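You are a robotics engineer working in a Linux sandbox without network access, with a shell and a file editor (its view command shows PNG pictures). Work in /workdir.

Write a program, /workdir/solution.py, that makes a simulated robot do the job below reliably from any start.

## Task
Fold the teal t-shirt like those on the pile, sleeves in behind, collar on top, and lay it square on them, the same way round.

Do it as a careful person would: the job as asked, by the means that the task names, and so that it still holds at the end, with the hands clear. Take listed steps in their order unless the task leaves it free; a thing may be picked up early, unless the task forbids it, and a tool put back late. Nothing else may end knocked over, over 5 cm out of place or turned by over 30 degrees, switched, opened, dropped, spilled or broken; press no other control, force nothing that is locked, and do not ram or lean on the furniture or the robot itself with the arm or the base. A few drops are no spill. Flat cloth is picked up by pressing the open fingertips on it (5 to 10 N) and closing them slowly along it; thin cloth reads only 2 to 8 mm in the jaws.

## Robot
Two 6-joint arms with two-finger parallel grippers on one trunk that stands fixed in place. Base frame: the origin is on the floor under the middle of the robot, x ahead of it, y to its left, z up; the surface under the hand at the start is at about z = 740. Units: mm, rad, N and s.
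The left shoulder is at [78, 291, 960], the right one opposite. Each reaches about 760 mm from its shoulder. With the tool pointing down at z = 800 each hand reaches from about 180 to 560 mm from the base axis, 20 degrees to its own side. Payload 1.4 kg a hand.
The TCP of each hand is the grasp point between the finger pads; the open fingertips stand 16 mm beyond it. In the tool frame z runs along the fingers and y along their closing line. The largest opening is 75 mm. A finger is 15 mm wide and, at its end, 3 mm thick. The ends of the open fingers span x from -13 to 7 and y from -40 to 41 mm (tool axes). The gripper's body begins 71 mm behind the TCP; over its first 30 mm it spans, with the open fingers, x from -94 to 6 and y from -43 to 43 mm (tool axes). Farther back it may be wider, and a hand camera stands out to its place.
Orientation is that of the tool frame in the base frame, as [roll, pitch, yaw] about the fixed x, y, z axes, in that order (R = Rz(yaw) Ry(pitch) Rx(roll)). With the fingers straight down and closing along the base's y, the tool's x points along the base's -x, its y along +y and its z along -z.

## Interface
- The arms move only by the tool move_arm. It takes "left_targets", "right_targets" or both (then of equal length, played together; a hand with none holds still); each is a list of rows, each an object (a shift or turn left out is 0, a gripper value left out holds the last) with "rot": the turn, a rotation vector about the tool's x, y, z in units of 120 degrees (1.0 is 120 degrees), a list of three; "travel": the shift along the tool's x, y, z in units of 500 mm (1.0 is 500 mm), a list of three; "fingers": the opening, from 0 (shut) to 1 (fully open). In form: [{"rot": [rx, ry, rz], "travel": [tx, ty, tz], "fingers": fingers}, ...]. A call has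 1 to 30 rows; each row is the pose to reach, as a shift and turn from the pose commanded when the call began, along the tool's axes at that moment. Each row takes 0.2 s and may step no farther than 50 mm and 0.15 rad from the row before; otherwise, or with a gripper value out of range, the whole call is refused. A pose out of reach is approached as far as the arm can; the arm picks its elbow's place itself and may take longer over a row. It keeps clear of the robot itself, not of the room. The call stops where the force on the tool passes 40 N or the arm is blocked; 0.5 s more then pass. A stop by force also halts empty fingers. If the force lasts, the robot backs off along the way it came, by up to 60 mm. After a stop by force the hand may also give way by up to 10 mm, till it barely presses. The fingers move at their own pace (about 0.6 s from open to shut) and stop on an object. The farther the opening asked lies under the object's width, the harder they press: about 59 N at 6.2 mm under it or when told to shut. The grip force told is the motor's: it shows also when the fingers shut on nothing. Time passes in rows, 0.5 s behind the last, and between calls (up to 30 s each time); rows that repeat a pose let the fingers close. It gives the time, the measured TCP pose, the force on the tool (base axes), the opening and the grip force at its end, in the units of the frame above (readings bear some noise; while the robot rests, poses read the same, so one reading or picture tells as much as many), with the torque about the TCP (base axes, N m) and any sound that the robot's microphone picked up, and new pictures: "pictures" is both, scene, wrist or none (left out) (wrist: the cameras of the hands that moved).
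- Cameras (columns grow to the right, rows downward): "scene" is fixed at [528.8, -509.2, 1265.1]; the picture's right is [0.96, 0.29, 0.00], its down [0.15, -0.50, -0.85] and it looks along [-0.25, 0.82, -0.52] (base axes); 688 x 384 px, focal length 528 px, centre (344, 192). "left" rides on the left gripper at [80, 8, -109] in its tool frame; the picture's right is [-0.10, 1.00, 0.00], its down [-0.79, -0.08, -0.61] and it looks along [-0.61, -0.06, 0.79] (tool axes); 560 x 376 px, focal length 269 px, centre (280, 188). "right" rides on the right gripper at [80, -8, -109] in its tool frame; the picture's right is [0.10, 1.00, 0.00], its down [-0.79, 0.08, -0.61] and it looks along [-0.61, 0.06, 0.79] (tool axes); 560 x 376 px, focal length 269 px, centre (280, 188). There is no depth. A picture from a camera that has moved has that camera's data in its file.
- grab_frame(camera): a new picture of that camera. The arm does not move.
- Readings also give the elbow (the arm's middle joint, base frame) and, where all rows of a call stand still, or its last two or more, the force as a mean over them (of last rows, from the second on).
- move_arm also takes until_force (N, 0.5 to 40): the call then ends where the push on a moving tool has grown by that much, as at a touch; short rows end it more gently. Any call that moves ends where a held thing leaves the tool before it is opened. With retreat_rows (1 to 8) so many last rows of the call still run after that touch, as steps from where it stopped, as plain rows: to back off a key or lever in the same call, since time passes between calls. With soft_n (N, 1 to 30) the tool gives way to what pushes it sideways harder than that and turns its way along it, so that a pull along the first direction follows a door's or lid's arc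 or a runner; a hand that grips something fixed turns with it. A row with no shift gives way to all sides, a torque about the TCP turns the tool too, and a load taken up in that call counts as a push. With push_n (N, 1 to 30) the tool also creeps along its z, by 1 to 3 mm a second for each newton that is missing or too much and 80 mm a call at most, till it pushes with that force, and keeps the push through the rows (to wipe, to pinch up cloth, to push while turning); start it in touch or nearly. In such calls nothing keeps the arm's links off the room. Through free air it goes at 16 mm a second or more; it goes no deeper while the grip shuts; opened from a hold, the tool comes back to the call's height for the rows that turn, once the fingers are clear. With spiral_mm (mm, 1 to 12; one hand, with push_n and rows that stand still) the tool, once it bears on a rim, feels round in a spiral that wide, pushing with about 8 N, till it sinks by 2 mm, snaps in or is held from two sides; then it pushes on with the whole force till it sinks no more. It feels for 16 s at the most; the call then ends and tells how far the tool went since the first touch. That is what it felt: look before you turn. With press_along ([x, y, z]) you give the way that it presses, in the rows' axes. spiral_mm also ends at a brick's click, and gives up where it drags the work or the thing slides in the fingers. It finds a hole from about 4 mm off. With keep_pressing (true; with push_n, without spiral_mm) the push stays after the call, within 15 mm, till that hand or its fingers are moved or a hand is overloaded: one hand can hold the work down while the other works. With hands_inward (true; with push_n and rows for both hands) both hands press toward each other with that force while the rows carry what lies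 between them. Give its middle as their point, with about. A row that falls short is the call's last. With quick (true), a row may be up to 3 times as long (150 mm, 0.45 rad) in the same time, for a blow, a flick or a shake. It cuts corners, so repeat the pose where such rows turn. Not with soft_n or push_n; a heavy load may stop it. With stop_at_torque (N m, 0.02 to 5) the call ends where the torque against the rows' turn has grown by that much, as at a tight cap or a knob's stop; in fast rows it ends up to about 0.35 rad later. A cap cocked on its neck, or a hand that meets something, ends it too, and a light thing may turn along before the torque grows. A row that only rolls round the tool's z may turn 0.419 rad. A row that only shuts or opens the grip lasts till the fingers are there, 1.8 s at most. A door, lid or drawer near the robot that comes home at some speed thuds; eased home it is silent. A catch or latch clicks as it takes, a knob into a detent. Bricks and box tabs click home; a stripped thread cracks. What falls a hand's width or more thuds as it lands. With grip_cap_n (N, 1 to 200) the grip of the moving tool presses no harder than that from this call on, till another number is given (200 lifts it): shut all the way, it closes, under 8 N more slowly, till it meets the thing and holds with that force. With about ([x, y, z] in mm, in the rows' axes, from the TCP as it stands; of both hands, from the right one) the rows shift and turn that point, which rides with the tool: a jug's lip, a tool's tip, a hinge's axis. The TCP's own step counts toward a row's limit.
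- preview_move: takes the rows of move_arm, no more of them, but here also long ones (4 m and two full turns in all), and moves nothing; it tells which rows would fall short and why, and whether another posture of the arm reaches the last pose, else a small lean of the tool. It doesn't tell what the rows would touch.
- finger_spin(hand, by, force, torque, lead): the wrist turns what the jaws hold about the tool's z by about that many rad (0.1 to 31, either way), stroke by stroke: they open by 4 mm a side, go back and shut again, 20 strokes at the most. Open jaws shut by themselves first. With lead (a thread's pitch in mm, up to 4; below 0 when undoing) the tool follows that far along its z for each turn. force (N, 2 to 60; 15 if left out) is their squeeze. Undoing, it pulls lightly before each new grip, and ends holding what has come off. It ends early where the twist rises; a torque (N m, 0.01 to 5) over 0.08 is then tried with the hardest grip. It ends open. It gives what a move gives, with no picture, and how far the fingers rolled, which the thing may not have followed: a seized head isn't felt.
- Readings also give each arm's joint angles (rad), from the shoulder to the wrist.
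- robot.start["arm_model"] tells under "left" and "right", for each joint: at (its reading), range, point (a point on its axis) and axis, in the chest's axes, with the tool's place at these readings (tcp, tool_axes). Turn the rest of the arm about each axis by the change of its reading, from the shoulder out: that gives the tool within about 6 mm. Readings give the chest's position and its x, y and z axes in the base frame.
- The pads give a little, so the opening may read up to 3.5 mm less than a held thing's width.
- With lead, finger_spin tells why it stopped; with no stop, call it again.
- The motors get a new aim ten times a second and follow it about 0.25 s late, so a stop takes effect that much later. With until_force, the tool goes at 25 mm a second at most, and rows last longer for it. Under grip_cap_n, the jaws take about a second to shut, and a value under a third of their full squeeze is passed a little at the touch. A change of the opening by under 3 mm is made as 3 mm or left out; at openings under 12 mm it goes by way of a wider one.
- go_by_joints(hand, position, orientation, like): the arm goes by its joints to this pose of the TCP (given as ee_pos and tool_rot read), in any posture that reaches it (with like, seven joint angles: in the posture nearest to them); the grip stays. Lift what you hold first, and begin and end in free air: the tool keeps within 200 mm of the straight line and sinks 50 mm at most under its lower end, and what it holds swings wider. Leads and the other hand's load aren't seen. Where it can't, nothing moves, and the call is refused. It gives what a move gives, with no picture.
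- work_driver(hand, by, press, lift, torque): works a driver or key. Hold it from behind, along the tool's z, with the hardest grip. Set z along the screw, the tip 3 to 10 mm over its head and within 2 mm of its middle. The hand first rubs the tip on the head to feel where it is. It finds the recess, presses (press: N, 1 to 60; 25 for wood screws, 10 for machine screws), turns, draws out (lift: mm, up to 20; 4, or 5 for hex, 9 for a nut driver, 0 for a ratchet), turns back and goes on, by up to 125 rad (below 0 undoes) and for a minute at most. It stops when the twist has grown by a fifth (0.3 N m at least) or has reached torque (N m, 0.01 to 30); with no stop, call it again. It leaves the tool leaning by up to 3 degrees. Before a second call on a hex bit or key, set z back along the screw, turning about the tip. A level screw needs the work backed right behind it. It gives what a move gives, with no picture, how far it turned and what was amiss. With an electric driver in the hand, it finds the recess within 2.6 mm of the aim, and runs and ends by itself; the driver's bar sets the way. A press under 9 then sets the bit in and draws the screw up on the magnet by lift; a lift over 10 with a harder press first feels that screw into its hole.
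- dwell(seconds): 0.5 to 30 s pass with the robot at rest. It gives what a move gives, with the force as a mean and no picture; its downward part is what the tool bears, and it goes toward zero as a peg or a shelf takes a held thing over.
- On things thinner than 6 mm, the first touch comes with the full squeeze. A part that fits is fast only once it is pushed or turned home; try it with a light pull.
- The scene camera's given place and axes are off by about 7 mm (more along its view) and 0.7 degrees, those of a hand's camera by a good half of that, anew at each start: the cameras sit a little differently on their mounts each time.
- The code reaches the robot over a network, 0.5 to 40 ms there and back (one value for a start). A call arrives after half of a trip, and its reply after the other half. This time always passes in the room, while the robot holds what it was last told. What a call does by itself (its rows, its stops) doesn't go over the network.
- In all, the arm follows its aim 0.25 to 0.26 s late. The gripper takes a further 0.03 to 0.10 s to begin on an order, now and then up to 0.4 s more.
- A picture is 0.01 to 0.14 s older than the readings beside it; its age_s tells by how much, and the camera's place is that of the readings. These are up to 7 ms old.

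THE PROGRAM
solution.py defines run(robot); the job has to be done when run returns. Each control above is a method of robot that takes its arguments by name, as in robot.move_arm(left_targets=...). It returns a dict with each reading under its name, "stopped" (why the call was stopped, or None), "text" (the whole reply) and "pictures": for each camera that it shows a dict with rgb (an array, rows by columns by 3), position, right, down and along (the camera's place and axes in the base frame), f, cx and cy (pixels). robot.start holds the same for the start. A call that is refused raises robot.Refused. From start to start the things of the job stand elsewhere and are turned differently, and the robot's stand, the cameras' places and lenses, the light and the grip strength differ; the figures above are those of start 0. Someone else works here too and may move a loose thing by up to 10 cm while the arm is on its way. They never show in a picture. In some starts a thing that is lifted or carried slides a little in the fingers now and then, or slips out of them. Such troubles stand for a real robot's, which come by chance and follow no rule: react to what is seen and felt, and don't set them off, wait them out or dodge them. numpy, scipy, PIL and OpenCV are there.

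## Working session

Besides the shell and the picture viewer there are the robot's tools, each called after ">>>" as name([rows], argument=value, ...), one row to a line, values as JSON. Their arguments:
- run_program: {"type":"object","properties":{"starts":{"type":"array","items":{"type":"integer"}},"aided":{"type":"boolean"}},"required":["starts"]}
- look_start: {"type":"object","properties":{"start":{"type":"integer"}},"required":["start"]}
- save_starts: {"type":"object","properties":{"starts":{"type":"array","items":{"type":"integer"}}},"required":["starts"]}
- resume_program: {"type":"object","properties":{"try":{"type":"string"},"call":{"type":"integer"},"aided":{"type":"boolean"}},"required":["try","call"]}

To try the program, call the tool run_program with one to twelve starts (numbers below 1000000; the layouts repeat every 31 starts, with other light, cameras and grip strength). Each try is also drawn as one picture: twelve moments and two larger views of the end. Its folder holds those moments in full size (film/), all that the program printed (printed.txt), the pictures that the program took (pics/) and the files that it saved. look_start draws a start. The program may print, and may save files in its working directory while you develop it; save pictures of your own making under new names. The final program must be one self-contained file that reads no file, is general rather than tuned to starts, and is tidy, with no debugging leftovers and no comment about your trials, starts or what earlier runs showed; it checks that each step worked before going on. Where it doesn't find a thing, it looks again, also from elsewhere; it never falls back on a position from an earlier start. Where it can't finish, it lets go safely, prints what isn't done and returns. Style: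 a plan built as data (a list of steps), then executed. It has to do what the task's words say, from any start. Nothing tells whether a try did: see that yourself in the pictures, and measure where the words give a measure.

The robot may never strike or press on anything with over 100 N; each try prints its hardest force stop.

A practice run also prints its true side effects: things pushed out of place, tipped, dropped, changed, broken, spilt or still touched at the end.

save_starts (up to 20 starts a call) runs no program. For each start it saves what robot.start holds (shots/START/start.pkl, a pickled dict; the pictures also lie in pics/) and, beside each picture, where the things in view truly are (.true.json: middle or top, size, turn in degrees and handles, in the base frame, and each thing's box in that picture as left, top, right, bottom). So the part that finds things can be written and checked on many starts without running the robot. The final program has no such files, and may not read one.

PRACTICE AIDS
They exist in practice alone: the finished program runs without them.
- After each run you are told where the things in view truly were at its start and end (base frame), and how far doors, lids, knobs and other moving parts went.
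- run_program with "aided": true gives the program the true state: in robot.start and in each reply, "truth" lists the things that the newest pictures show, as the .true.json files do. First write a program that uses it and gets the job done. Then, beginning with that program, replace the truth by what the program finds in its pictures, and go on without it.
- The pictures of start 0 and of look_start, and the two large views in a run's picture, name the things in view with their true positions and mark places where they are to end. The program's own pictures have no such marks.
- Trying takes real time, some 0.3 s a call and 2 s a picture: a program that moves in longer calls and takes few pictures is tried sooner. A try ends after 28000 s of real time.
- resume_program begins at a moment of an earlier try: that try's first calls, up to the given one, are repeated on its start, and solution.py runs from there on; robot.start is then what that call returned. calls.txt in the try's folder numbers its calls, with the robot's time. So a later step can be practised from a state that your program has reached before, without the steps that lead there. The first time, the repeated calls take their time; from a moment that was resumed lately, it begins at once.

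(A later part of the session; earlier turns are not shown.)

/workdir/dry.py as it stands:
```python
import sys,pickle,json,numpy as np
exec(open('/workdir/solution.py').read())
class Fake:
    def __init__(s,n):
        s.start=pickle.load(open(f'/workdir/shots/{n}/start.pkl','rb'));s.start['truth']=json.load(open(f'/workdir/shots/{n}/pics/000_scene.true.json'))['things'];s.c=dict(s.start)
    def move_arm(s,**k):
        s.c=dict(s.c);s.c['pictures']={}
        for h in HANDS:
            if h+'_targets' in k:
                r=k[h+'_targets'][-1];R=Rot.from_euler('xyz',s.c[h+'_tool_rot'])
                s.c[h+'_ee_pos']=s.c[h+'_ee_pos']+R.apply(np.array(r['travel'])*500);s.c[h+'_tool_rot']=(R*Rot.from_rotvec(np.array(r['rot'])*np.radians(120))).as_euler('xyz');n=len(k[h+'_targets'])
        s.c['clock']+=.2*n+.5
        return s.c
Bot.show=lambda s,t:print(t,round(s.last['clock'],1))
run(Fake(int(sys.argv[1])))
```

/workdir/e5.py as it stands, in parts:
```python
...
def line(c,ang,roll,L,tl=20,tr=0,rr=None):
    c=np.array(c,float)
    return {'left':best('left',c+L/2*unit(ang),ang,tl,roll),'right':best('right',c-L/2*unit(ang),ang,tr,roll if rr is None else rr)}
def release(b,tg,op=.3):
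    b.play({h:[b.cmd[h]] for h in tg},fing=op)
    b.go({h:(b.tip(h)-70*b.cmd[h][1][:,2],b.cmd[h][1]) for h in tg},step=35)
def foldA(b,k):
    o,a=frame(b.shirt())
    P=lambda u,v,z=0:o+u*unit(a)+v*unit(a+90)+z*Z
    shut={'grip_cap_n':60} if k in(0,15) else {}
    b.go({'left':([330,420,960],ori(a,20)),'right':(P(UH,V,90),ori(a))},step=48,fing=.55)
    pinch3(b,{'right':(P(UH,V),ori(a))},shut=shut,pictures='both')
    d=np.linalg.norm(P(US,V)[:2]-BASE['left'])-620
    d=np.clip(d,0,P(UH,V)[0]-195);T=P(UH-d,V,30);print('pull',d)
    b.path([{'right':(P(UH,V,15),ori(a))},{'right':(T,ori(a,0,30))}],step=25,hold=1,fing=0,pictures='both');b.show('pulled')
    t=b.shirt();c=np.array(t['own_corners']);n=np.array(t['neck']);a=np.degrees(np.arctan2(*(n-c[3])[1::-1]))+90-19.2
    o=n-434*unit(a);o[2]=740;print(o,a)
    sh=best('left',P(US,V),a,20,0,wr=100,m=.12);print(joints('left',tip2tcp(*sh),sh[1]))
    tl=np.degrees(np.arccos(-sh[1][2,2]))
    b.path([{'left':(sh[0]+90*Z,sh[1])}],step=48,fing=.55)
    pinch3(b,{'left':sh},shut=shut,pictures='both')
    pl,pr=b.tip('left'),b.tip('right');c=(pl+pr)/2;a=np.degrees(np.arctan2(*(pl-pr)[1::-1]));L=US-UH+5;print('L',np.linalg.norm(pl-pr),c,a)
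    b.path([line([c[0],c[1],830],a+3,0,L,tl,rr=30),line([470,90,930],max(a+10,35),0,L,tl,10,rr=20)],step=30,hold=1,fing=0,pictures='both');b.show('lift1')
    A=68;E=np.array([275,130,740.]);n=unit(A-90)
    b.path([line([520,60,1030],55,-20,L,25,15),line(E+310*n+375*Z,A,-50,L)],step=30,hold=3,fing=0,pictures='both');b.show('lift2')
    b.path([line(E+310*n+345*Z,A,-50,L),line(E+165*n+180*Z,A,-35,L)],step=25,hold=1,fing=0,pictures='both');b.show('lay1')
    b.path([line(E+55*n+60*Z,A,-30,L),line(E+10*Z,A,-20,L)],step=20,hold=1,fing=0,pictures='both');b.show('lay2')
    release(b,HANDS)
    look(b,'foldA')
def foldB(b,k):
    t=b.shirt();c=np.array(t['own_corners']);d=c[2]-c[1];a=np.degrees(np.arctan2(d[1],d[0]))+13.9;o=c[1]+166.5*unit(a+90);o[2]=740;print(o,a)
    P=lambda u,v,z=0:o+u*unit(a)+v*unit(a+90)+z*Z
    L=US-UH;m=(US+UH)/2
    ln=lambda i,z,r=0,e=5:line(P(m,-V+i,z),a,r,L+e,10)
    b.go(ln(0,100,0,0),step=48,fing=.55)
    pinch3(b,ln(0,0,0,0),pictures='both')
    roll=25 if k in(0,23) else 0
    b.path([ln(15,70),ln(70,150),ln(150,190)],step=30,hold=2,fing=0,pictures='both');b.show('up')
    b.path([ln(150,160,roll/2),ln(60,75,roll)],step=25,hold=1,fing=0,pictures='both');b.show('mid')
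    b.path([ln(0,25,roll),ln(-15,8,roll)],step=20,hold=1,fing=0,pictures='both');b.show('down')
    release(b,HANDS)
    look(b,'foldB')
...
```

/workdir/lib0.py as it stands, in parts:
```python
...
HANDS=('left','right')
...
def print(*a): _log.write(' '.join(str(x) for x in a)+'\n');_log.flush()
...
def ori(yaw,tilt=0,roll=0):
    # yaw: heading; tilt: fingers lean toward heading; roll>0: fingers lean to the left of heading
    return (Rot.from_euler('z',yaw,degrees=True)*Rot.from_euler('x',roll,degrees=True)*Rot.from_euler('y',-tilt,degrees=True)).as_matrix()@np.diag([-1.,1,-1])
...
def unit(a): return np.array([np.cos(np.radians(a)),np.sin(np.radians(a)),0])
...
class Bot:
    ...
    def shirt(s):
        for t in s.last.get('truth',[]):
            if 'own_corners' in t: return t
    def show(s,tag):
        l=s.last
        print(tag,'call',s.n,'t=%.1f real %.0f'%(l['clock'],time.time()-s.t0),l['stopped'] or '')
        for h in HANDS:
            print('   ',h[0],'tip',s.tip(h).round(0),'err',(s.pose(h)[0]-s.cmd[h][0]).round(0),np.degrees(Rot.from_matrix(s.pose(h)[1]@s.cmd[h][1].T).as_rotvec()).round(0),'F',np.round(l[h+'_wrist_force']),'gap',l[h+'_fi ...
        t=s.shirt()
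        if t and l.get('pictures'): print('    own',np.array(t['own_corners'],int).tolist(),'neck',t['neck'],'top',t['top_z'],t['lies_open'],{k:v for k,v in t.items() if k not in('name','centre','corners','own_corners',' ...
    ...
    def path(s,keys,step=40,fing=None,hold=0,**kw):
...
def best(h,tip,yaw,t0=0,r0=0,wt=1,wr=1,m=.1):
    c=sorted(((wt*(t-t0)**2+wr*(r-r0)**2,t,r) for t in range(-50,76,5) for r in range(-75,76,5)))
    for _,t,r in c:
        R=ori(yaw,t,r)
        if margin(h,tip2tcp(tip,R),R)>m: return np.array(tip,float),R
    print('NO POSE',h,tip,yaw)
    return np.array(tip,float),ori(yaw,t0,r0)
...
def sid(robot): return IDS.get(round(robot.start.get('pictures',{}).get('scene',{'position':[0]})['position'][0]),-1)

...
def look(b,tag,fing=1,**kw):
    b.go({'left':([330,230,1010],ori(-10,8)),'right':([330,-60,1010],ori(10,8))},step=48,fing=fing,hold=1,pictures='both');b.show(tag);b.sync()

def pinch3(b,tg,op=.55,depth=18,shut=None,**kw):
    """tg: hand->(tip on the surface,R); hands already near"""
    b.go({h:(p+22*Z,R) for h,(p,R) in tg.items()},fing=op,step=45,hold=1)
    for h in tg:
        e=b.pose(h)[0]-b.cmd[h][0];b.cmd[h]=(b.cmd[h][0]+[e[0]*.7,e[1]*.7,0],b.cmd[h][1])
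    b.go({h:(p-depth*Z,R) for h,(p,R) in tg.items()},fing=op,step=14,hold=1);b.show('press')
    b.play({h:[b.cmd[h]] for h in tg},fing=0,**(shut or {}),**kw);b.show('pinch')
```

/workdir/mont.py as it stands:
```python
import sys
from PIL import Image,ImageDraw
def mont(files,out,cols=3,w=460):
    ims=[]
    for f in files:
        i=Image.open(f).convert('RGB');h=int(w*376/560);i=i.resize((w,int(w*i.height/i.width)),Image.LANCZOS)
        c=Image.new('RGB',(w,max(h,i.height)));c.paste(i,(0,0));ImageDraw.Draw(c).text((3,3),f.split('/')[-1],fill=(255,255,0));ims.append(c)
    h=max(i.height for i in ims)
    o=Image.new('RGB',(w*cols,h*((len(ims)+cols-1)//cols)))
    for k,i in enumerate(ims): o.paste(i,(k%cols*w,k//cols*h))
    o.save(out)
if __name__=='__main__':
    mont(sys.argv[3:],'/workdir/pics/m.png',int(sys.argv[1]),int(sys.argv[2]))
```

```bash
cd /workdir; ls runs/008_start0; cat runs/008_start0/log.txt; grep -E "NOTE|UNRE|NO P" runs/008*/log.txt | cut -c1-250
```

```text
calls.txt
film
film.png
log.txt
pics
printed.txt
solution.py
press call 3 t=4.4 real 6 
    l tip [326. 420. 962.] err [-4. -0.  2.] [-0.  0.  0.] F [-2. -1. -1.] gap 41.1 0.1
    r tip [277.  90. 745.] err [ 1.  3. 23.] [ 1. -0.  0.] F [-1. -2.  8.] gap 40.8 0.0
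pinch call 4 t=9.9 real 34 
    l tip [326. 420. 962.] err [-4. -0.  2.] [-0.  0.  0.] F [-1. -1. -2.] gap 41.1 0.3
    r tip [278.  95. 745.] err [ 2.  8. 23.] [2. 0. 0.] F [2. 1. 8.] gap 3.0 13.9
    own [[238, 142, 742], [271, -155, 744], [624, -209, 742], [564, 288, 743]] neck [686.0, 51.0, 742.0] top 756.0 1.0 
pull 0.0
pulled call 5 t=11.8 real 46 
    l tip [326. 420. 962.] err [-4. -0.  2.] [-0.  0.  0.] F [-2. -0. -2.] gap 41.1 0.0
    r tip [276.  83. 764.] err [ 0. -3. -6.] [-1.  0. -0.] F [ 1.  2. -0.] gap 3.0 13.5
    own [[231, 132, 742], [271, -158, 742], [625, -208, 742], [555, 287, 743]] neck [683.0, 53.0, 742.0] top 767.0 1.0 
[254.92586892 -18.47403935 740.        ] 9.479036269380646
(np.float64(489.38076004587555), np.float64(1.204769762272912), np.float64(0.8877021775091083), np.float64(0.5775032948596968), np.float64(0.2365571218017431), np.float64(-0.4307437189243819))
press call 8 t=16.6 real 67 
    l tip [636. 137. 748.] err [ 6. -1. 26.] [-0. -2.  0.] F [-7.  3.  6.] gap 41.1 0.0
    r tip [276.  83. 764.] err [ 0. -3. -6.] [-1.  0. -0.] F [ 2.  3. -2.] gap 3.0 13.1
pinch call 9 t=22.1 real 91 
    l tip [638. 136. 748.] err [ 8. -1. 26.] [-0. -2.  0.] F [-5.  2.  5.] gap 3.6 17.5
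    r tip [277.  84. 764.] err [ 1. -3. -5.] [-0. -0. -0.] F [ 2.  2. -2.] gap 3.0 13.0
    own [[238, 136, 742], [281, -160, 743], [636, -194, 742], [572, 269, 743]] neck [684.0, 69.0, 742.0] top 767.0 0.96 
L 364.8454195904526 [457.71626372 109.73467973 756.29141459] 8.24322754275909
lift1 call 10 t=24.6 real 103 
    l tip [616. 190. 914.] err [ -6.  -6. -15.] [ 0.  2. -1.] F [-0. -1. -2.] gap 3.6 16.7
    r tip [318. -17. 922.] err [-0. -1. -8.] [0. 1. 0.] F [ 1.  1. -3.] gap 3.0 12.7
    own [[287, -30, 849], [327, -125, 743], [674, -41, 742], [565, 177, 771]] neck [654.0, 183.0, 829.0] top 928.0 0.46 
lift2 call 11 t=28.0 real 117 
    l tip [ 630.  184. 1104.] err [ -1.  -1. -11.] [ 0.  2. -0.] F [ 3. -1.  1.] gap 3.6 16.2
    r tip [ 493. -153. 1112.] err [-1.  4. -3.] [1. 0. 1.] F [2. 3. 1.] gap 2.7 11.9
    own [[475, -180, 1037], [477, -197, 879], [630, 105, 775], [606, 145, 961]] neck [645.0, 206.0, 1016.0] top 1115.0 0.13 
lay1 call 12 t=30.9 real 130 
    l tip [495. 233. 915.] err [-2. -7. -5.] [-1.  1. -1.] F [ 3. -2.  0.] gap 3.6 16.7
    r tip [ 361. -103.  925.] err [2. 0. 5.] [ 1. -1.  0.] F [2. 4. 1.] gap 2.7 11.5
    own [[349, -138, 853], [413, -176, 742], [638, 99, 745], [472, 187, 775]] neck [512.0, 251.0, 828.0] top 932.0 0.36 
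NOTE ["right hand out of reach, approached as far as the arm can: row 11 (row 11: the arm would meet the robot's body; short by 4.0 mm and 0.0 rad)"]
lay2 call 13 t=33.7 real 144 
    l tip [370. 284. 777.] err [0. 0. 0.] [0. 0. 0.] F [-1. -2.  2.] gap 3.6 15.7
    r tip [238. -52. 781.] err [0. 0. 0.] [0. 0. 0.] F [-1. -2.  1.] gap 2.7 11.3
    own [[258, -97, 742], [413, -176, 742], [638, 99, 745], [438, 193, 741]] neck [444.0, 281.0, 742.0] top 790.0 0.71 
NOTE ["right hand out of reach, approached as far as the arm can: row 1 (row 1: the arm would meet the robot's body; short by 23.0 mm and 0.0 rad)"]
foldA call 16 t=38.4 real 156 
    l tip [ 328.  232. 1009.] err [-2.  2. -1.] [-0. -0.  0.] F [-1. -0. -2.] gap 74.7 0.0
    r tip [ 326.  -60. 1007.] err [-3.  0. -3.] [-1.  0.  0.] F [-6. -4. -5.] gap 75.0 0.0
    own [[259, -91, 742], [412, -175, 742], [638, 99, 744], [438, 193, 741]] neck [444.0, 281.0, 742.0] top 765.0 0.78 
[ 261.86549484 -103.01472123  740.        ] 64.38359044446445
press call 19 t=43.2 real 163 
    l tip [518. 210. 742.] err [ 2. -3. 20.] [-0. -0. -1.] F [ 0. -0.  7.] gap 40.8 0.4
    r tip [ 358. -114.  740.] err [ 0.  2. 18.] [ 0. -0. -0.] F [-4. -2. 12.] gap 41.1 0.2
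pinch call 20 t=48.7 real 194 
    l tip [518. 210. 742.] err [ 2. -3. 20.] [-0. -1. -1.] F [-2.  0.  7.] gap 3.6 13.5
    r tip [ 360. -114.  740.] err [ 2.  1. 18.] [ 0. -1. -0.] F [-1. -0. 12.] gap 3.6 18.6
    own [[259, -92, 742], [397, -167, 749], [627, 118, 746], [438, 191, 741]] neck [461.0, 271.0, 742.0] top 764.0 0.72 
up call 21 t=51.7 real 209 
    l tip [380. 279. 926.] err [-1. -2. -4.] [ 0.  0. -0.] F [ 4. -2.  1.] gap 3.6 12.7
    r tip [222. -53. 924.] err [ 0. -0. -6.] [-0.  0. -0.] F [ 2.  2. -1.] gap 3.6 18.8
    own [[259, -93, 742], [231, -89, 869], [377, 231, 791], [439, 189, 741]] neck [389.0, 307.0, 841.0] top 941.0 0.24 
mid call 22 t=54.1 real 222 
    l tip [461. 240. 817.] err [-2. -1.  3.] [-1.  0. -0.] F [-6.  2.  0.] gap 3.6 13.4
    r tip [304. -92. 814.] err [ 1.  0. -1.] [ 1. -1. -0.] F [-3.  0.  0.] gap 3.6 18.5
    own [[259, -93, 742], [308, -120, 759], [379, 230, 747], [439, 189, 741]] neck [434.0, 291.0, 750.0] top 831.0 0.41 
down call 23 t=56.0 real 234 
    l tip [527. 209. 753.] err [-4. -0.  5.] [-0.  1. -0.] F [-5.  1.  2.] gap 3.6 13.6
    r tip [ 369. -123.  748.] err [-1.  2.  0.] [ 1. -0. -0.] F [-5. -0.  1.] gap 3.6 18.1
    own [[259, -94, 742], [324, -127, 741], [393, 226, 751], [439, 187, 741]] neck [462.0, 275.0, 742.0] top 768.0 0.55 
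foldB call 26 t=61.0 real 247 
    l tip [ 330.  230. 1006.] err [-0. -1. -4.] [ 1.  1. -0.] F [ 1. -1. -2.] gap 75.0 0.0
    r tip [ 330.  -62. 1004.] err [ 0. -2. -6.] [-0.  1. -0.] F [ 0. -0. -2.] gap 75.0 0.0
    own [[259, -93, 742], [324, -127, 741], [392, 226, 751], [439, 187, 741]] neck [461.0, 276.0, 742.0] top 764.0 0.56 
runs/008_start0/log.txt:NOTE ["right hand out of reach, approached as far as the arm can: row 11 (row 11: the arm would meet the robot's body; short by 4.0 mm and 0.0 rad)"]
runs/008_start0/log.txt:NOTE ["right hand out of reach, approached as far as the arm can: row 1 (row 1: the arm would meet the robot's body; short by 23.0 mm and 0.0 rad)"]
runs/008_start15/log.txt:NOTE ["right hand out of reach, approached as far as the arm can: row 2 (row 2: the arm would meet the robot's body; short by 3.0 mm and 0.0 rad)"]
runs/008_start15/log.txt:NOTE ["right hand out of reach, approached as far as the arm can: row 12 (row 12: the arm would meet the robot's body; short by 20.0 mm and 0.052 rad)"]
runs/008_start15/log.txt:NOTE ["right hand out of reach, approached as far as the arm can: row 1 (row 1: the arm would meet the robot's body; short by 36.0 mm and 0.0 rad)"]
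runs/008_start20/log.txt:NOTE ["right hand out of reach, approached as far as the arm can: row 3 (row 3: the arm would meet the robot's body; short by 8.0 mm and 0.0 rad)"]
runs/008_start20/log.txt:NOTE ["right hand out of reach, approached as far as the arm can: row 11 (row 11: the arm would meet the robot's body; short by 7.0 mm and 0.017 rad)"]
runs/008_start20/log.txt:NOTE ["right hand out of reach, approached as far as the arm can: row 1 (row 1: the arm would meet the robot's body; short by 35.0 mm and 0.0 rad)"]
runs/008_start23/log.txt:NOTE ["right hand out of reach, approached as far as the arm can: row 11 (row 11: the arm would meet the robot's body; short by 7.0 mm and 0.017 rad)"]
runs/008_start23/log.txt:NOTE ["right hand out of reach, approached as far as the arm can: row 1 (row 1: the arm would meet the robot's body; short by 23.0 mm and 0.0 rad)"]
```

```bash
cd /workdir; python3 - <<'E'
from mont import mont
import glob
f=[]
for s in (0,15,23,20):
    n=sorted(glob.glob(f'runs/008_start{s}/pics/*_scene.png'))
    a=[x for x in n if x.endswith(('016_scene.png',))][0]
    f+=[a,a.replace('scene','left'),n[-1],n[-1].replace('scene','left')]
mont(f,'pics/m.png',4,450)
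E
```

```text
(no output)
```

View /workdir/pics/m.png

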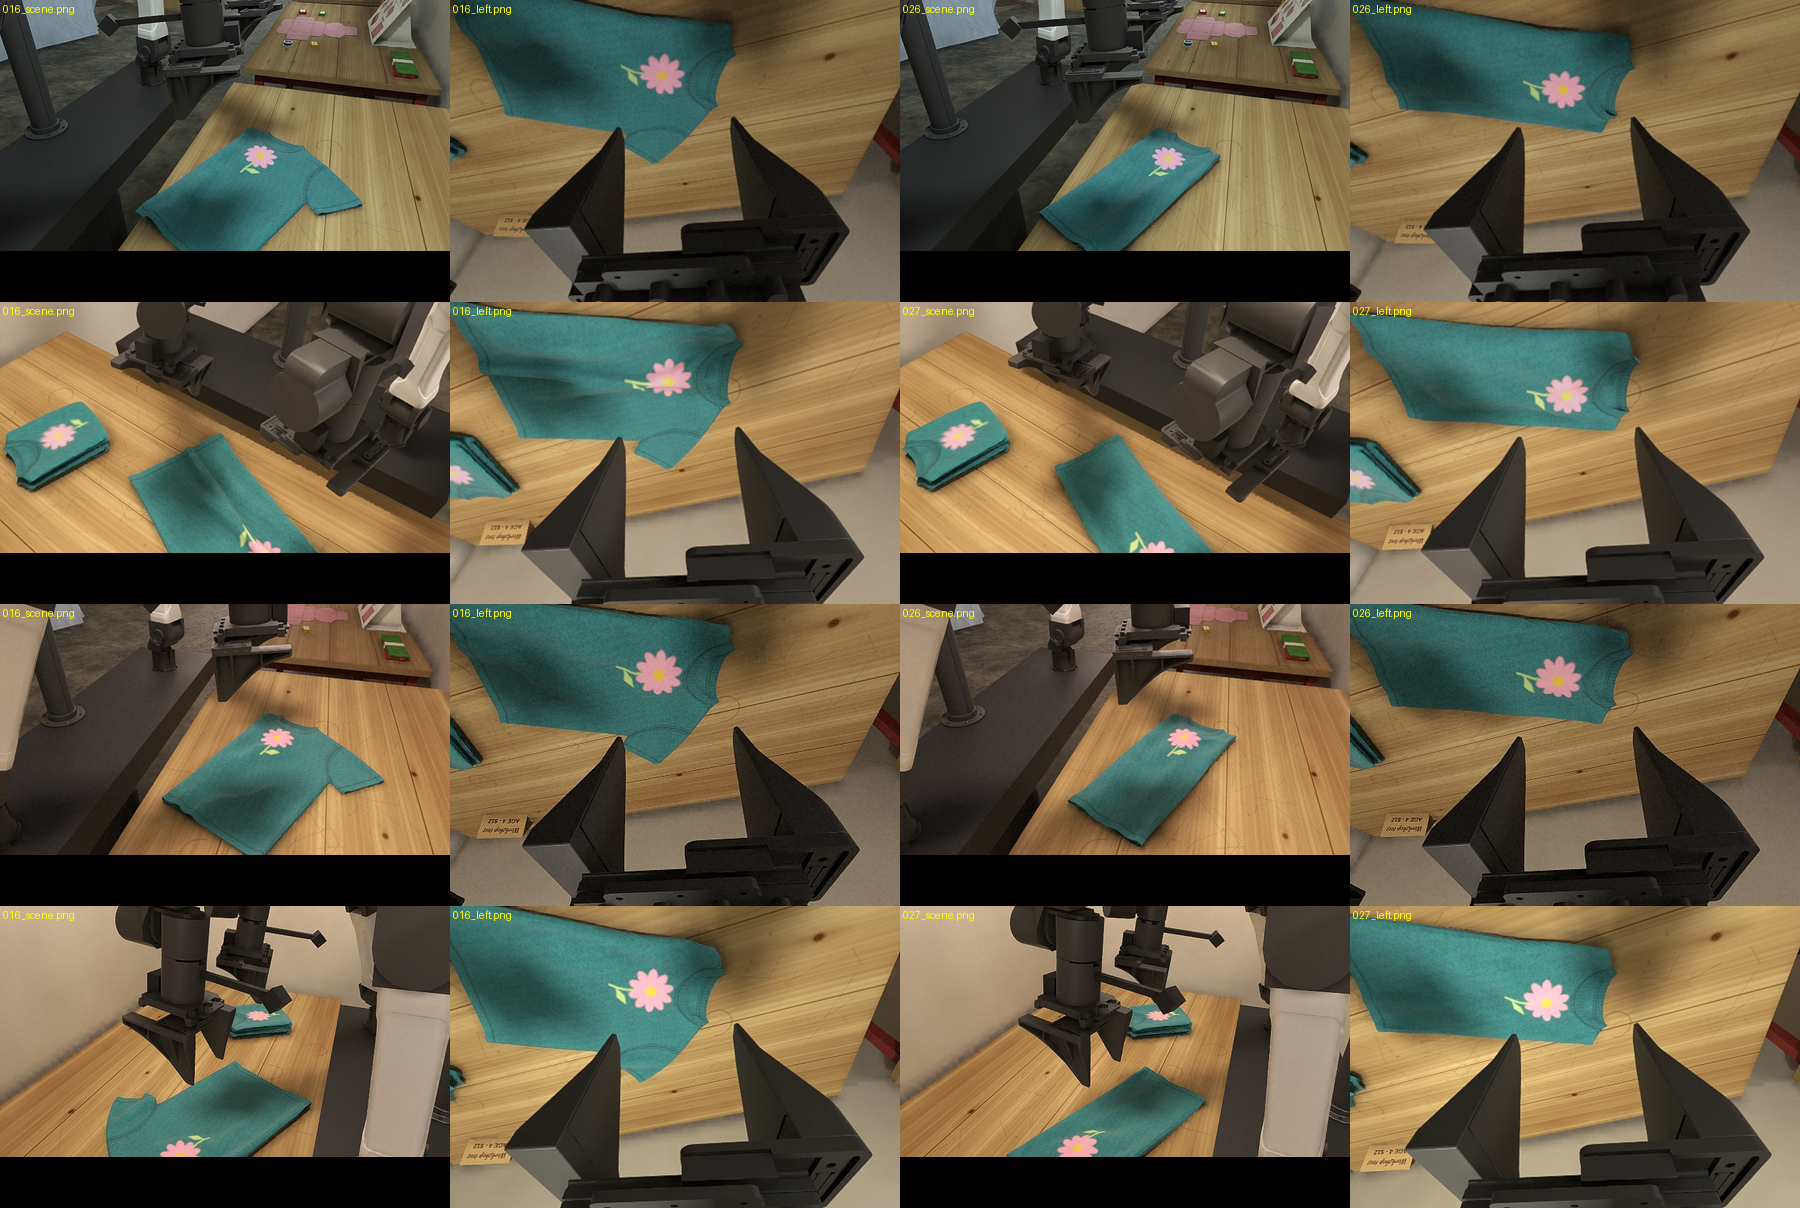

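```bash
cd /workdir; grep -A2 "^pinch" runs/008_start23/log.txt | cut -c1-120
python3 - <<'E'
s=open('/workdir/e5.py').read()
s=s.replace("A=68;E=np.array([275,130,740.])","A=86;E=np.array([292,90,740.])").replace("line([520,60,1030],55,-20,L,25,15)","line([520,80,1030],60,-20,L,25,15)")
s=s.replace("shut={'grip_cap_n':60} if k in(0,15) else {}","shut={}").replace("roll=25 if k in(0,23) else 0","roll=25")
s=s[:s.index('def run')]
open('/workdir/f5.py','w').write(s)
E
cat > e6.py <<'E'
def pile(robot,b):
    for t in b.last['truth']+robot.start['truth']:
        if t['name'].startswith('folded') and t['centre'][2]>765: return np.array(t['centre'][:2]+[782.]),t['yaw']+90
def observe(b,pos,at):
    d=np.array(at,float)-pos;yaw=np.degrees(np.arctan2(d[1],d[0]));el=np.degrees(np.arctan2(np.hypot(*d[:2]),-d[2]))
    return best('left',pos,yaw,el-25,0)
def half1(robot,b,k):
    t=b.shirt();c=np.array(t['own_corners']);n=np.array(t['neck']);d=n-(c[0]+c[1])/2;a=np.degrees(np.arctan2(d[1],d[0]));m=n-206*unit(a);m[2]=740
    op={0:.6,23:1,20:.8}.get(k,.6)
    R=ori(a-90,15)
    b.go({'right':(m+100*Z,R),'left':observe(b,np.array([420,370,900.]),m+60*Z)},step=48,fing=op)
    pinch3(b,{'right':(m,R)},op=op,pictures='both')
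    def go(keys,tag,step=25):
        b.path([{'right':x,'left':(b.cmd['left'][0]+16*b.cmd['left'][1][:,2]-3*b.cmd['left'][1][:,0],None)} for x in keys],step=step,hold=2,fing=0,pictures='both');b.show(tag)
    go([(m+100*Z,R)],'up1');go([best('right',m+260*Z-[30,30,0],a-90,15,0)],'up2')
    pc,pa=pile(robot,b);u=unit(pa);print(pc,pa)
    Q=lambda x,z,r:best('right',pc+x*u+z*Z,pa-90,0,r,wt=4)
    b.go({'left':observe(b,np.array([400,200,950.]),pc)},step=48)
    go([best('right',[400,-100,1050],a-110,20,25),Q(105,270,45)],'over',35)
    go([Q(105,225,45),Q(0,120,45)],'mid',20)
    go([Q(-80,40,45),Q(-115,18,45)],'down',20)
    release(b,['right'])
    b.go({'right':best('right',pc+230*Z-60*u,pa-30,0,0),'left':observe(b,np.array([380,-20,900.]),pc)},step=48,fing=1,hold=1,pictures='both');b.show('end')
def half2(robot,b,k):
    t=b.shirt();c=np.array(t['own_corners']);n=np.array(t['neck']);d=n-(c[0]+c[1])/2;a=np.degrees(np.arctan2(d[1],d[0]));m=n-206*unit(a);m[2]=740
    u,w=unit(a),unit(a+90)
    ln=lambda x,z,r=0:{'left':best('left',m+x*u+70*w+z*Z,a-90,30,r),'right':best('right',m+x*u-70*w+z*Z,a-90,15,r)}
    b.go(ln(0,100),step=48,fing=.55)
    pinch3(b,ln(0,0),pictures='both')
    b.path([ln(0,100),ln(0,250)],step=25,hold=2,fing=0,pictures='both');b.show('up')
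    b.path([ln(0,220),ln(-200,30,25),ln(-230,15,25)],step=25,hold=2,fing=0,pictures='both');b.show('down')
    release(b,HANDS);look(b,'end')
def run(robot):
    b=Bot(robot);k=sid(robot)
    foldA(b,k);foldB(b,k)
    (half2 if k==18 else half1)(robot,b,k)
E
cat lib0.py f5.py e6.py > solution.py; for s in 0 ; do python3 dry.py $s; grep -E -B1 -A1 "UNRE|NO P" log.txt|head -30; done
```

```text
pinch call 4 t=9.7 real 33 
    l tip [331. 421. 963.] err [1. 1. 3.] [ 0. -0.  0.] F [0. 0. 2.] gap 41.1 0.2
    r tip [267.  49. 745.] err [ 1.  8. 22.] [ 2.  0. -0.] F [ 0. -1.  9.] gap 3.7 20.5
--
pinch call 9 t=22.0 real 89 
    l tip [619. 124. 743.] err [ 8. -2. 21.] [-0. -2.  0.] F [ 0. -1.  5.] gap 3.3 12.2
    r tip [265.  38. 767.] err [-0. -3. -3.] [-1. -0. -1.] F [ 1.  2. -2.] gap 3.7 19.7
--
pinch call 20 t=48.6 real 192 
    l tip [514. 222. 742.] err [ 2. -2. 20.] [-1. -1. -1.] F [-1.  1.  7.] gap 3.7 18.4
    r tip [ 362. -107.  742.] err [ 4. -0. 20.] [-0. -1. -0.] F [ 0.  0. 11.] gap 3.0 50.6
foldB 46.8
UNREACHABLE right [ 0.09  0.11  0.12  0.12  0.12  0.1   0.07  0.02 -0.08 -0.2  -0.19 -0.19]
UNREACHABLE right [-0.12 -0.07 -0.07]
UNREACHABLE right [-0.07 -0.06 -0.06 -0.06]
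press 52.1
pinch 52.8
UNREACHABLE right [-0.07 -0.08 -0.1  -0.15 -0.19 -0.19 -0.19]
up1 54.7
UNREACHABLE right [-0.18 -0.18 -0.04  0.05  0.07  0.09  0.11  0.11  0.11]
up2 57.0
[ 380. -452.  782.] 0.0
UNREACHABLE right [ 0.07  0.03  0.   -0.02 -0.03 -0.03 -0.01  0.03  0.11  0.16  0.21  0.28
  0.35  0.43  0.51  0.59  0.68  0.76  0.74  0.59  0.59  0.59]
```

>>> run_program(starts=[0,23,20,18], aided=true)

```text
start 0: the program ran to its end; ended at 94 s after 39 calls; force stops 0; side effects: none; picture: runs/009_start0/film.png
truly, at the start (base frame, mm): teal t-shirt middle [488.0, 23.0, 742.0], its own corners (two of the hem, then the upper outer ends) [[236.0, 156.0, 742.0], [282.0, -174.0, 742.0], [637.0, -211.0, 743.0], [567.0, 289.0, 743.0]], the middle of its top edge [689.0, 51.0, 742.0], 100% lying open; folded teal t-shirt middle [380.0, -452.0, 771.0], turned -90.0 degrees; folded teal t-shirt middle [390.0, -449.0, 750.0], turned -92.0 degrees
truly, at the end (base frame, mm): teal t-shirt middle [397.0, -443.0, 803.0], its own corners (two of the hem, then the upper outer ends) [[396.0, -403.0, 783.0], [444.0, -489.0, 784.0], [495.0, -426.0, 780.0], [475.0, -362.0, 762.0]], the middle of its top edge [473.0, -466.0, 796.0], 24% lying open; folded teal t-shirt middle [380.0, -452.0, 771.0], turned -90.0 degrees; folded teal t-shirt middle [390.0, -449.0, 750.0], turned -92.0 degrees

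start 23: the program ran to its end; ended at 87 s after 39 calls; force stops 0; side effects: none; picture: runs/009_start23/film.png
truly, at the start (base frame, mm): teal t-shirt middle [483.0, -1.0, 742.0], its own corners (two of the hem, then the upper outer ends) [[219.0, 106.0, 742.0], [297.0, -217.0, 742.0], [654.0, -220.0, 743.0], [536.0, 271.0, 743.0]], the middle of its top edge [680.0, 46.0, 742.0], 100% lying open; folded teal t-shirt middle [379.0, -361.0, 771.0], turned -113.0 degrees; folded teal t-shirt middle [388.0, -356.0, 750.0], turned -116.0 degrees
truly, at the end (base frame, mm): teal t-shirt middle [383.0, -358.0, 803.0], its own corners (two of the hem, then the upper outer ends) [[424.0, -315.0, 783.0], [405.0, -430.0, 783.0], [465.0, -391.0, 783.0], [499.0, -292.0, 752.0]], the middle of its top edge [441.0, -419.0, 801.0], 25% lying open; folded teal t-shirt middle [379.0, -361.0, 771.0], turned -113.0 degrees; folded teal t-shirt middle [388.0, -356.0, 750.0], turned -116.0 degrees

start 20: the program ran to its end; ended at 94 s after 39 calls; force stops 0; side effects: none; picture: runs/009_start20/film.png
truly, at the start (base frame, mm): teal t-shirt middle [474.0, -13.0, 742.0], its own corners (two of the hem, then the upper outer ends) [[219.0, 114.0, 742.0], [272.0, -214.0, 742.0], [628.0, -244.0, 743.0], [547.0, 254.0, 743.0]], the middle of its top edge [674.0, 19.0, 742.0], 100% lying open; folded teal t-shirt middle [429.0, -432.0, 771.0], turned -60.0 degrees; folded teal t-shirt middle [435.0, -427.0, 750.0], turned -62.0 degrees
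truly, at the end (base frame, mm): teal t-shirt middle [417.0, -423.0, 799.0], its own corners (two of the hem, then the upper outer ends) [[431.0, -410.0, 783.0], [477.0, -449.0, 783.0], [543.0, -370.0, 771.0], [426.0, -324.0, 775.0]], the middle of its top edge [496.0, -388.0, 815.0], 26% lying open; folded teal t-shirt middle [429.0, -432.0, 771.0], turned -60.0 degrees; folded teal t-shirt middle [435.0, -427.0, 750.0], turned -62.0 degrees

start 18: the program ran to its end; ended at 84 s after 35 calls; force stops 0; side effects: none; picture: runs/009_start18/film.png
truly, at the start (base frame, mm): teal t-shirt middle [498.0, 44.0, 742.0], its own corners (two of the hem, then the upper outer ends) [[234.0, 153.0, 742.0], [311.0, -171.0, 742.0], [668.0, -174.0, 743.0], [551.0, 316.0, 743.0]], the middle of its top edge [695.0, 91.0, 742.0], 100% lying open; folded teal t-shirt middle [457.0, -308.0, 771.0], turned -120.0 degrees; folded teal t-shirt middle [466.0, -305.0, 750.0], turned -123.0 degrees
truly, at the end (base frame, mm): teal t-shirt middle [348.0, -92.0, 763.0], its own corners (two of the hem, then the upper outer ends) [[380.0, -65.0, 746.0], [461.0, -106.0, 742.0], [352.0, -26.0, 741.0], [311.0, 15.0, 741.0]], the middle of its top edge [377.0, 32.0, 745.0], 28% lying open; folded teal t-shirt middle [457.0, -308.0, 771.0], turned -120.0 degrees; folded teal t-shirt middle [466.0, -305.0, 750.0], turned -123.0 degrees
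```

```bash
cd /workdir; sed -n '/^foldB/,$p' runs/009_start0/log.txt; grep -E "NOTE|UNRE|NO P" runs/009*/log.txt | cut -c1-250
```

```text
foldB call 26 t=62.9 real 258 
    l tip [351. 232. 988.] err [0. 0. 0.] [0. 0. 0.] F [ 2. -0. -0.] gap 75.0 0.0
    r tip [356. -71. 986.] err [0. 0. 0.] [0. 0. 0.] F [4. 2. 2.] gap 75.0 0.1
    own [[338, -129, 742], [423, -137, 741], [370, 213, 753], [390, 200, 741]] neck [420.0, 289.0, 742.0] top 766.0 0.56 
press call 29 t=68.4 real 265 
    l tip [417. 368. 902.] err [-3. -2.  2.] [ 0. -0. -1.] F [-3. -2. -0.] gap 45.0 0.0
    r tip [401.  86. 748.] err [ 0.  1. 26.] [ 1. -0. -0.] F [-2. -3.  6.] gap 45.0 0.0
pinch call 30 t=73.9 real 302 
    l tip [418. 368. 902.] err [-2. -2.  2.] [ 0. -0. -1.] F [-2. -1. -1.] gap 45.0 0.0
    r tip [406.  92. 748.] err [ 4.  7. 26.] [ 2. -1. -0.] F [-2. -2.  6.] gap 3.0 29.1
    own [[338, -122, 742], [421, -130, 741], [370, 207, 752], [391, 196, 741]] neck [415.0, 277.0, 742.0] top 766.0 0.51 
up1 call 31 t=75.9 real 315 
    l tip [418. 368. 901.] err [-2. -2.  1.] [ 0. -0. -1.] F [-1. -1. -0.] gap 0.0 39.9
    r tip [399.  83. 835.] err [-2. -1. -5.] [-0.  1.  0.] F [ 1.  1. -2.] gap 3.0 29.0
    own [[336, -119, 742], [424, -119, 742], [372, 202, 754], [391, 191, 741]] neck [433.0, 252.0, 742.0] top 844.0 0.43 
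up2 call 32 t=78.2 real 327 
    l tip [418. 368. 901.] err [-2. -2.  1.] [-0. -0. -1.] F [-1. -2. -0.] gap 0.0 40.7
    r tip [368.  52. 992.] err [-3. -1. -7.] [-1.  1. -0.] F [-1. -1. -3.] gap 3.0 29.0
    own [[310, -17, 748], [442, -7, 762], [370, 52, 751], [308, 80, 741]] neck [409.0, 64.0, 786.0] top 1000.0 0.16 
[ 380. -452.  782.] 0.0
over call 34 t=83.7 real 346 
    l tip [398. 201. 948.] err [-2.  1. -1.] [ 0.  1. -1.] F [3. 1. 0.] gap 0.0 40.3
    r tip [ 478. -451. 1050.] err [-7.  2. -1.] [-1.  1.  0.] F [-2.  3. -2.] gap 3.0 28.6
    own [[395, -391, 809], [436, -476, 802], [483, -412, 803], [481, -356, 803]] neck [500.0, -452.0, 835.0] top 1048.0 0.15 
mid call 35 t=86.9 real 361 
    l tip [398. 201. 948.] err [-2.  1. -1.] [ 0.  1. -1.] F [3. 1. 1.] gap 0.0 40.2
    r tip [ 378. -453.  905.] err [-2. -1.  3.] [-0.  1. -0.] F [ 2. -2. -0.] gap 3.0 28.8
    own [[397, -403, 783], [449, -487, 783], [494, -413, 777], [474, -368, 758]] neck [519.0, -453.0, 751.0] top 903.0 0.19 
down call 36 t=89.6 real 376 
    l tip [397. 201. 948.] err [-2.  1. -1.] [ 0.  1. -1.] F [2. 2. 0.] gap 0.0 39.9
    r tip [ 264. -455.  807.] err [-1. -3.  7.] [-1.  0. -0.] F [ 1. -1.  2.] gap 3.0 28.7
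    own [[396, -403, 783], [444, -489, 785], [495, -426, 780], [477, -361, 763]] neck [471.0, -464.0, 799.0] top 844.0 0.24 
end call 39 t=94.2 real 385 
    l tip [370. -20. 901.] err [-10.   0.   1.] [-0.  0. -1.] F [ 1.  1. -0.] gap 75.0 0.0
    r tip [ 317. -452. 1016.] err [-3.  1.  4.] [-0. -0. -1.] F [-3.  1. -2.] gap 75.0 0.0
    own [[396, -403, 783], [444, -489, 784], [495, -426, 780], [475, -362, 762]] neck [473.0, -466.0, 796.0] top 843.0 0.24 
runs/009_start0/log.txt:UNREACHABLE left [ 0.11 -0.01 -0.2 ]
runs/009_start0/log.txt:UNREACHABLE right [ 0.07  0.   -0.2 ]
runs/009_start0/log.txt:NOTE ['left hand out of reach, approached as far as the arm can: row 3 (row 3: joint 4 at its end (1 is at the shoulder); short by 22.0 mm and 0.0 rad)', 'right hand out of reach, approached as far as the arm can: row 3 (row 3
runs/009_start0/log.txt:NOTE ['right hand out of reach, approached as far as the arm can: row 11 (row 11: joint 4 at its end (1 is at the shoulder); short by 26.0 mm and 0.105 rad)']
runs/009_start18/log.txt:UNREACHABLE left [ 0.11  0.07 -0.02]
runs/009_start18/log.txt:NOTE ["left hand out of reach, approached as far as the arm can: row 12 (row 12: the arm would meet the robot's body; short by 17.0 mm and 0.017 rad)"]
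runs/009_start20/log.txt:NOTE ["right hand out of reach, approached as far as the arm can: row 3 (row 3: the arm would meet the robot's body; short by 8.0 mm and 0.0 rad)"]
runs/009_start20/log.txt:UNREACHABLE left [ 0.08 -0.06 -0.27]
runs/009_start20/log.txt:UNREACHABLE right [ 0.11  0.07 -0.03]
runs/009_start20/log.txt:NOTE ['left hand out of reach, approached as far as the arm can: row 2 (row 2: joint 4 at its end (1 is at the shoulder); short by 5.0 mm and 0.0 rad)']
runs/009_start20/log.txt:NOTE ['left hand out of reach, approached as far as the arm can: row 11 (row 11: joint 4 at its end (1 is at the shoulder); short by 19.0 mm and 0.087 rad)']
runs/009_start23/log.txt:UNREACHABLE left [-0.01 -0.17 -0.34]
runs/009_start23/log.txt:UNREACHABLE right [ 0.09  0.06 -0.09]
runs/009_start23/log.txt:NOTE ['left hand out of reach, approached as far as the arm can: row 2 (row 2: joint 4 at its end (1 is at the shoulder); short by 24.0 mm and 0.0 rad)']
runs/009_start23/log.txt:NOTE ['right hand out of reach, approached as far as the arm can: row 12 (row 12: joint 4 at its end (1 is at the shoulder); short by 17.0 mm and 0.07 rad)']
```

```bash
cd /workdir; cat > m2.py <<'E'
import sys,glob,re
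from mont import mont
# usage: run starts(comma) cols w tag:cam ...
run,starts,cols,w=sys.argv[1],sys.argv[2].split(','),int(sys.argv[3]),int(sys.argv[4]);f=[]
for s in starts:
    d=glob.glob(f'/workdir/runs/{run}_start{s}')[0];L=open(d+'/log.txt').read()
    for x in sys.argv[5:]:
        tag,cam=x.split(':');i=-1
        if '#' in tag: tag,i=tag.split('#');i=int(i)
        m=re.findall(rf'^{tag} call (\d+)',L,re.M)
        if not m: continue
        n=int(m[i]);c=[p for p in sorted(glob.glob(d+f'/pics/*_{cam}.png')) if int(p.split('/')[-1][:3])>=n]
        if c: f.append(c[0])
mont(f,'/workdir/pics/m.png',cols,w)
E
python3 m2.py 009 0,23,20 5 370 up1:left up2:left over:left mid:left end:left
```

```text
(no output)
```

View /workdir/pics/m.png

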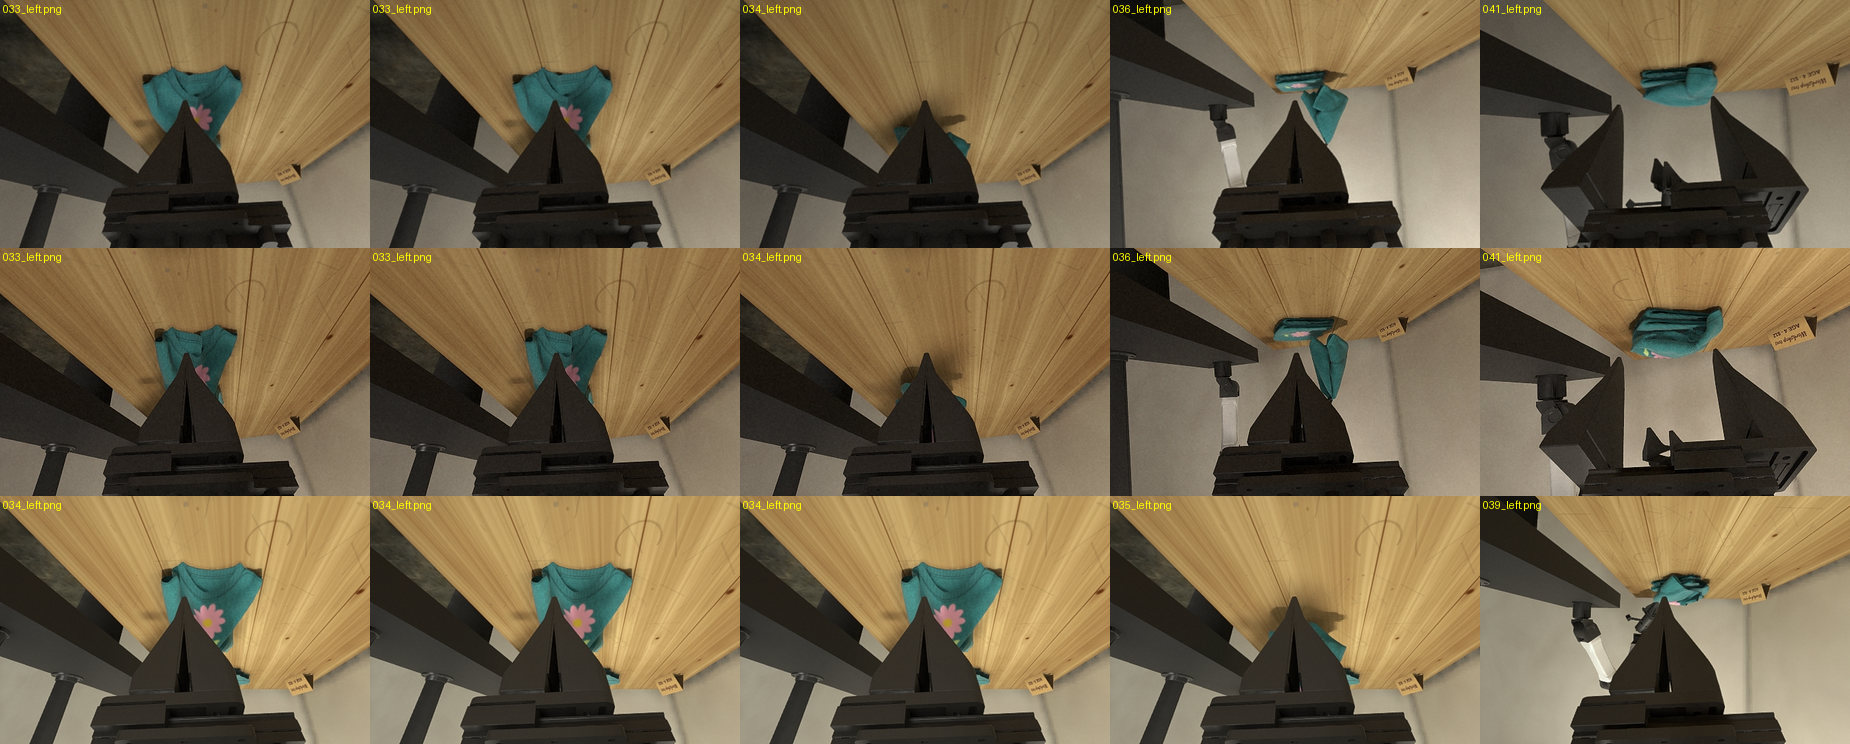

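View /workdir/runs/009_start18/film.png

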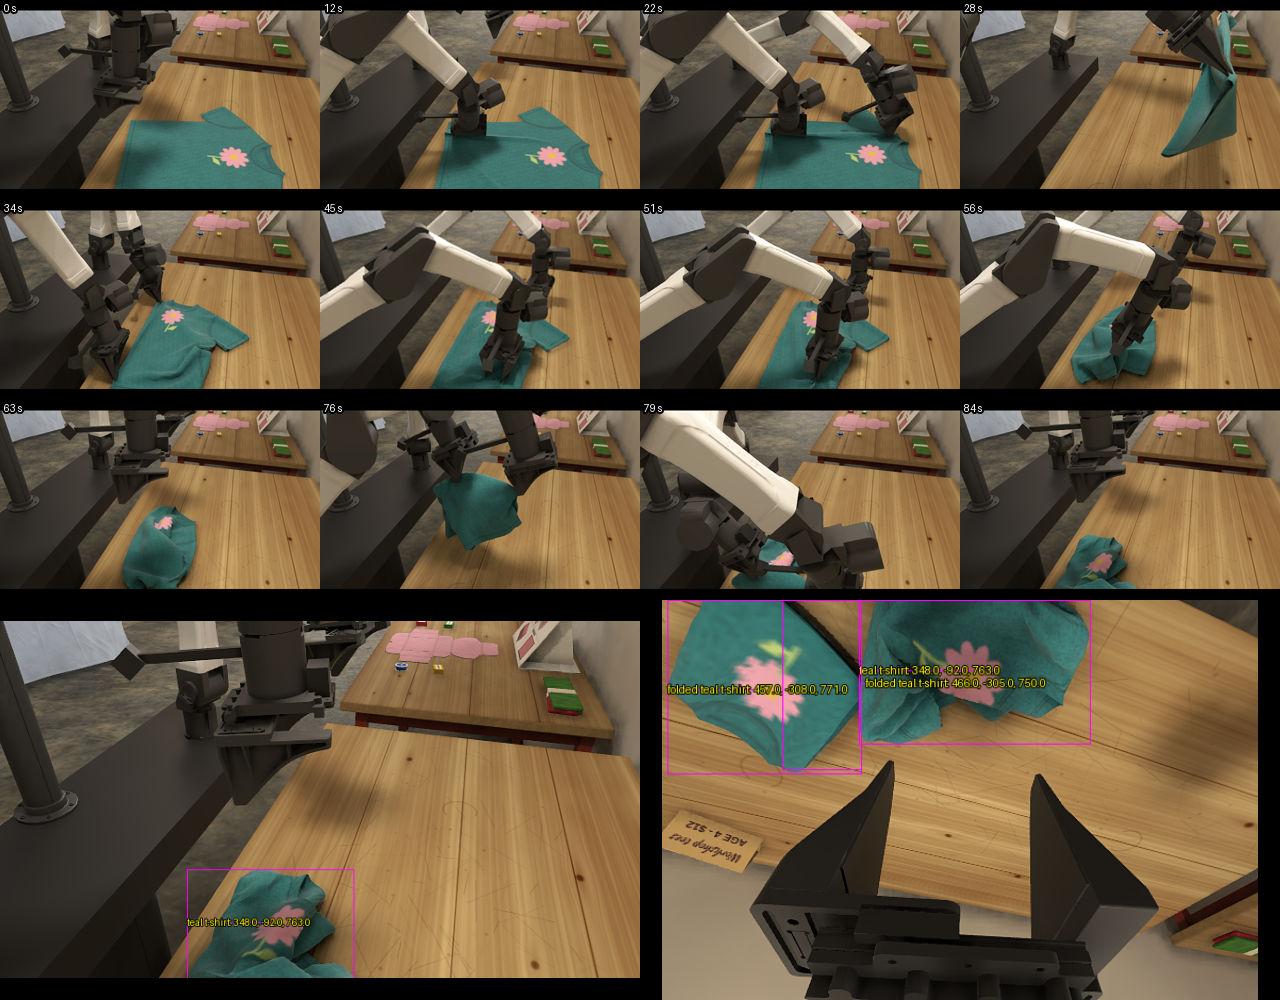

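```bash
cd /workdir; python3 m2.py 009 0,23,20,18 4 420 foldA:left foldB:left up2:scene end:right; grep -E -A3 "^(lift2|lay1|lay2|foldA|pinch)" runs/009_start18/log.txt | sed -n 9,36p | cut -c1-150
```

```text
    own [[238, 135, 753], [305, -157, 752], [661, -165, 745], [559, 299, 745]] neck [689.0, 96.0, 742.0] top 768.0 0.98 
--
lift2 call 11 t=28.1 real 114 
    l tip [ 612.  252. 1105.] err [ -2.  -1. -10.] [-0.  1. -1.] F [ 3. -0.  1.] gap 3.4 13.5
    r tip [ 583. -112. 1117.] err [-5.  4.  2.] [1. 0. 1.] F [-3. -1. -1.] gap 2.5 10.4
    own [[570, -122, 1018], [538, -82, 891], [651, 177, 786], [577, 211, 961]] neck [617.0, 276.0, 1019.0] top 1115.0 0.26 
lay1 call 12 t=31.0 real 125 
    l tip [467. 262. 917.] err [-3. -1. -3.] [-0.  1. -1.] F [ 3. -1.  0.] gap 3.4 13.5
    r tip [ 444. -103.  915.] err [ 0.  3. -5.] [0. 0. 1.] F [4. 4. 1.] gap 2.5 10.0
    own [[440, -120, 821], [499, -93, 742], [651, 182, 743], [438, 216, 774]] neck [474.0, 284.0, 829.0] top 929.0 0.4 
lay2 call 13 t=34.4 real 139 
    l tip [308. 272. 752.] err [ 3. -2.  2.] [-1. -1. -1.] F [ 1. -2.  3.] gap 3.1 13.3
    r tip [283. -85. 755.] err [4. 9. 5.] [ 2. -1.  0.] F [1. 1. 2.] gap 2.5 10.0
    own [[371, -117, 742], [500, -90, 742], [622, 165, 753], [407, 208, 741]] neck [398.0, 293.0, 742.0] top 791.0 0.7 
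foldA call 16 t=39.8 real 148 
    l tip [ 328.  233. 1009.] err [-2.  3. -1.] [ 0. -0.  1.] F [-1.  1. -2.] gap 75.0 0.1
    r tip [ 328.  -62. 1011.] err [-2. -2.  1.] [ 0. -1.  1.] F [-4. -2. -2.] gap 75.0 0.0
    own [[372, -118, 742], [501, -89, 742], [623, 166, 753], [407, 204, 741]] neck [396.0, 291.0, 742.0] top 789.0 0.71 
--
pinch call 20 t=50.7 real 175 
    l tip [503. 311. 739.] err [-5. -2. 17.] [-1.  1. -1.] F [-1. -0.  7.] gap 0.0 30.2
    r tip [441. -42. 742.] err [ 7.  2. 20.] [ 0. -2. -0.] F [0. 0. 8.] gap 4.2 12.5
    own [[388, -117, 742], [490, -88, 742], [623, 166, 753], [407, 204, 741]] neck [396.0, 290.0, 742.0] top 788.0 0.67 
--
pinch call 30 t=73.1 real 265 
    l tip [342.  24. 746.] err [ 5.  5. 24.] [ 2. -2.  3.] F [-4. 10. 17.] gap 6.7 21.3
    r tip [469.  -7. 745.] err [ -7. -21.  24.] [-5.  5.  5.] F [ 0. -7.  7.] gap 2.8 13.5
    own [[390, -81, 742], [419, -87, 742], [468, -31, 743], [385, 140, 749]] neck [409.0, 212.0, 742.0] top 788.0 0.4 
```

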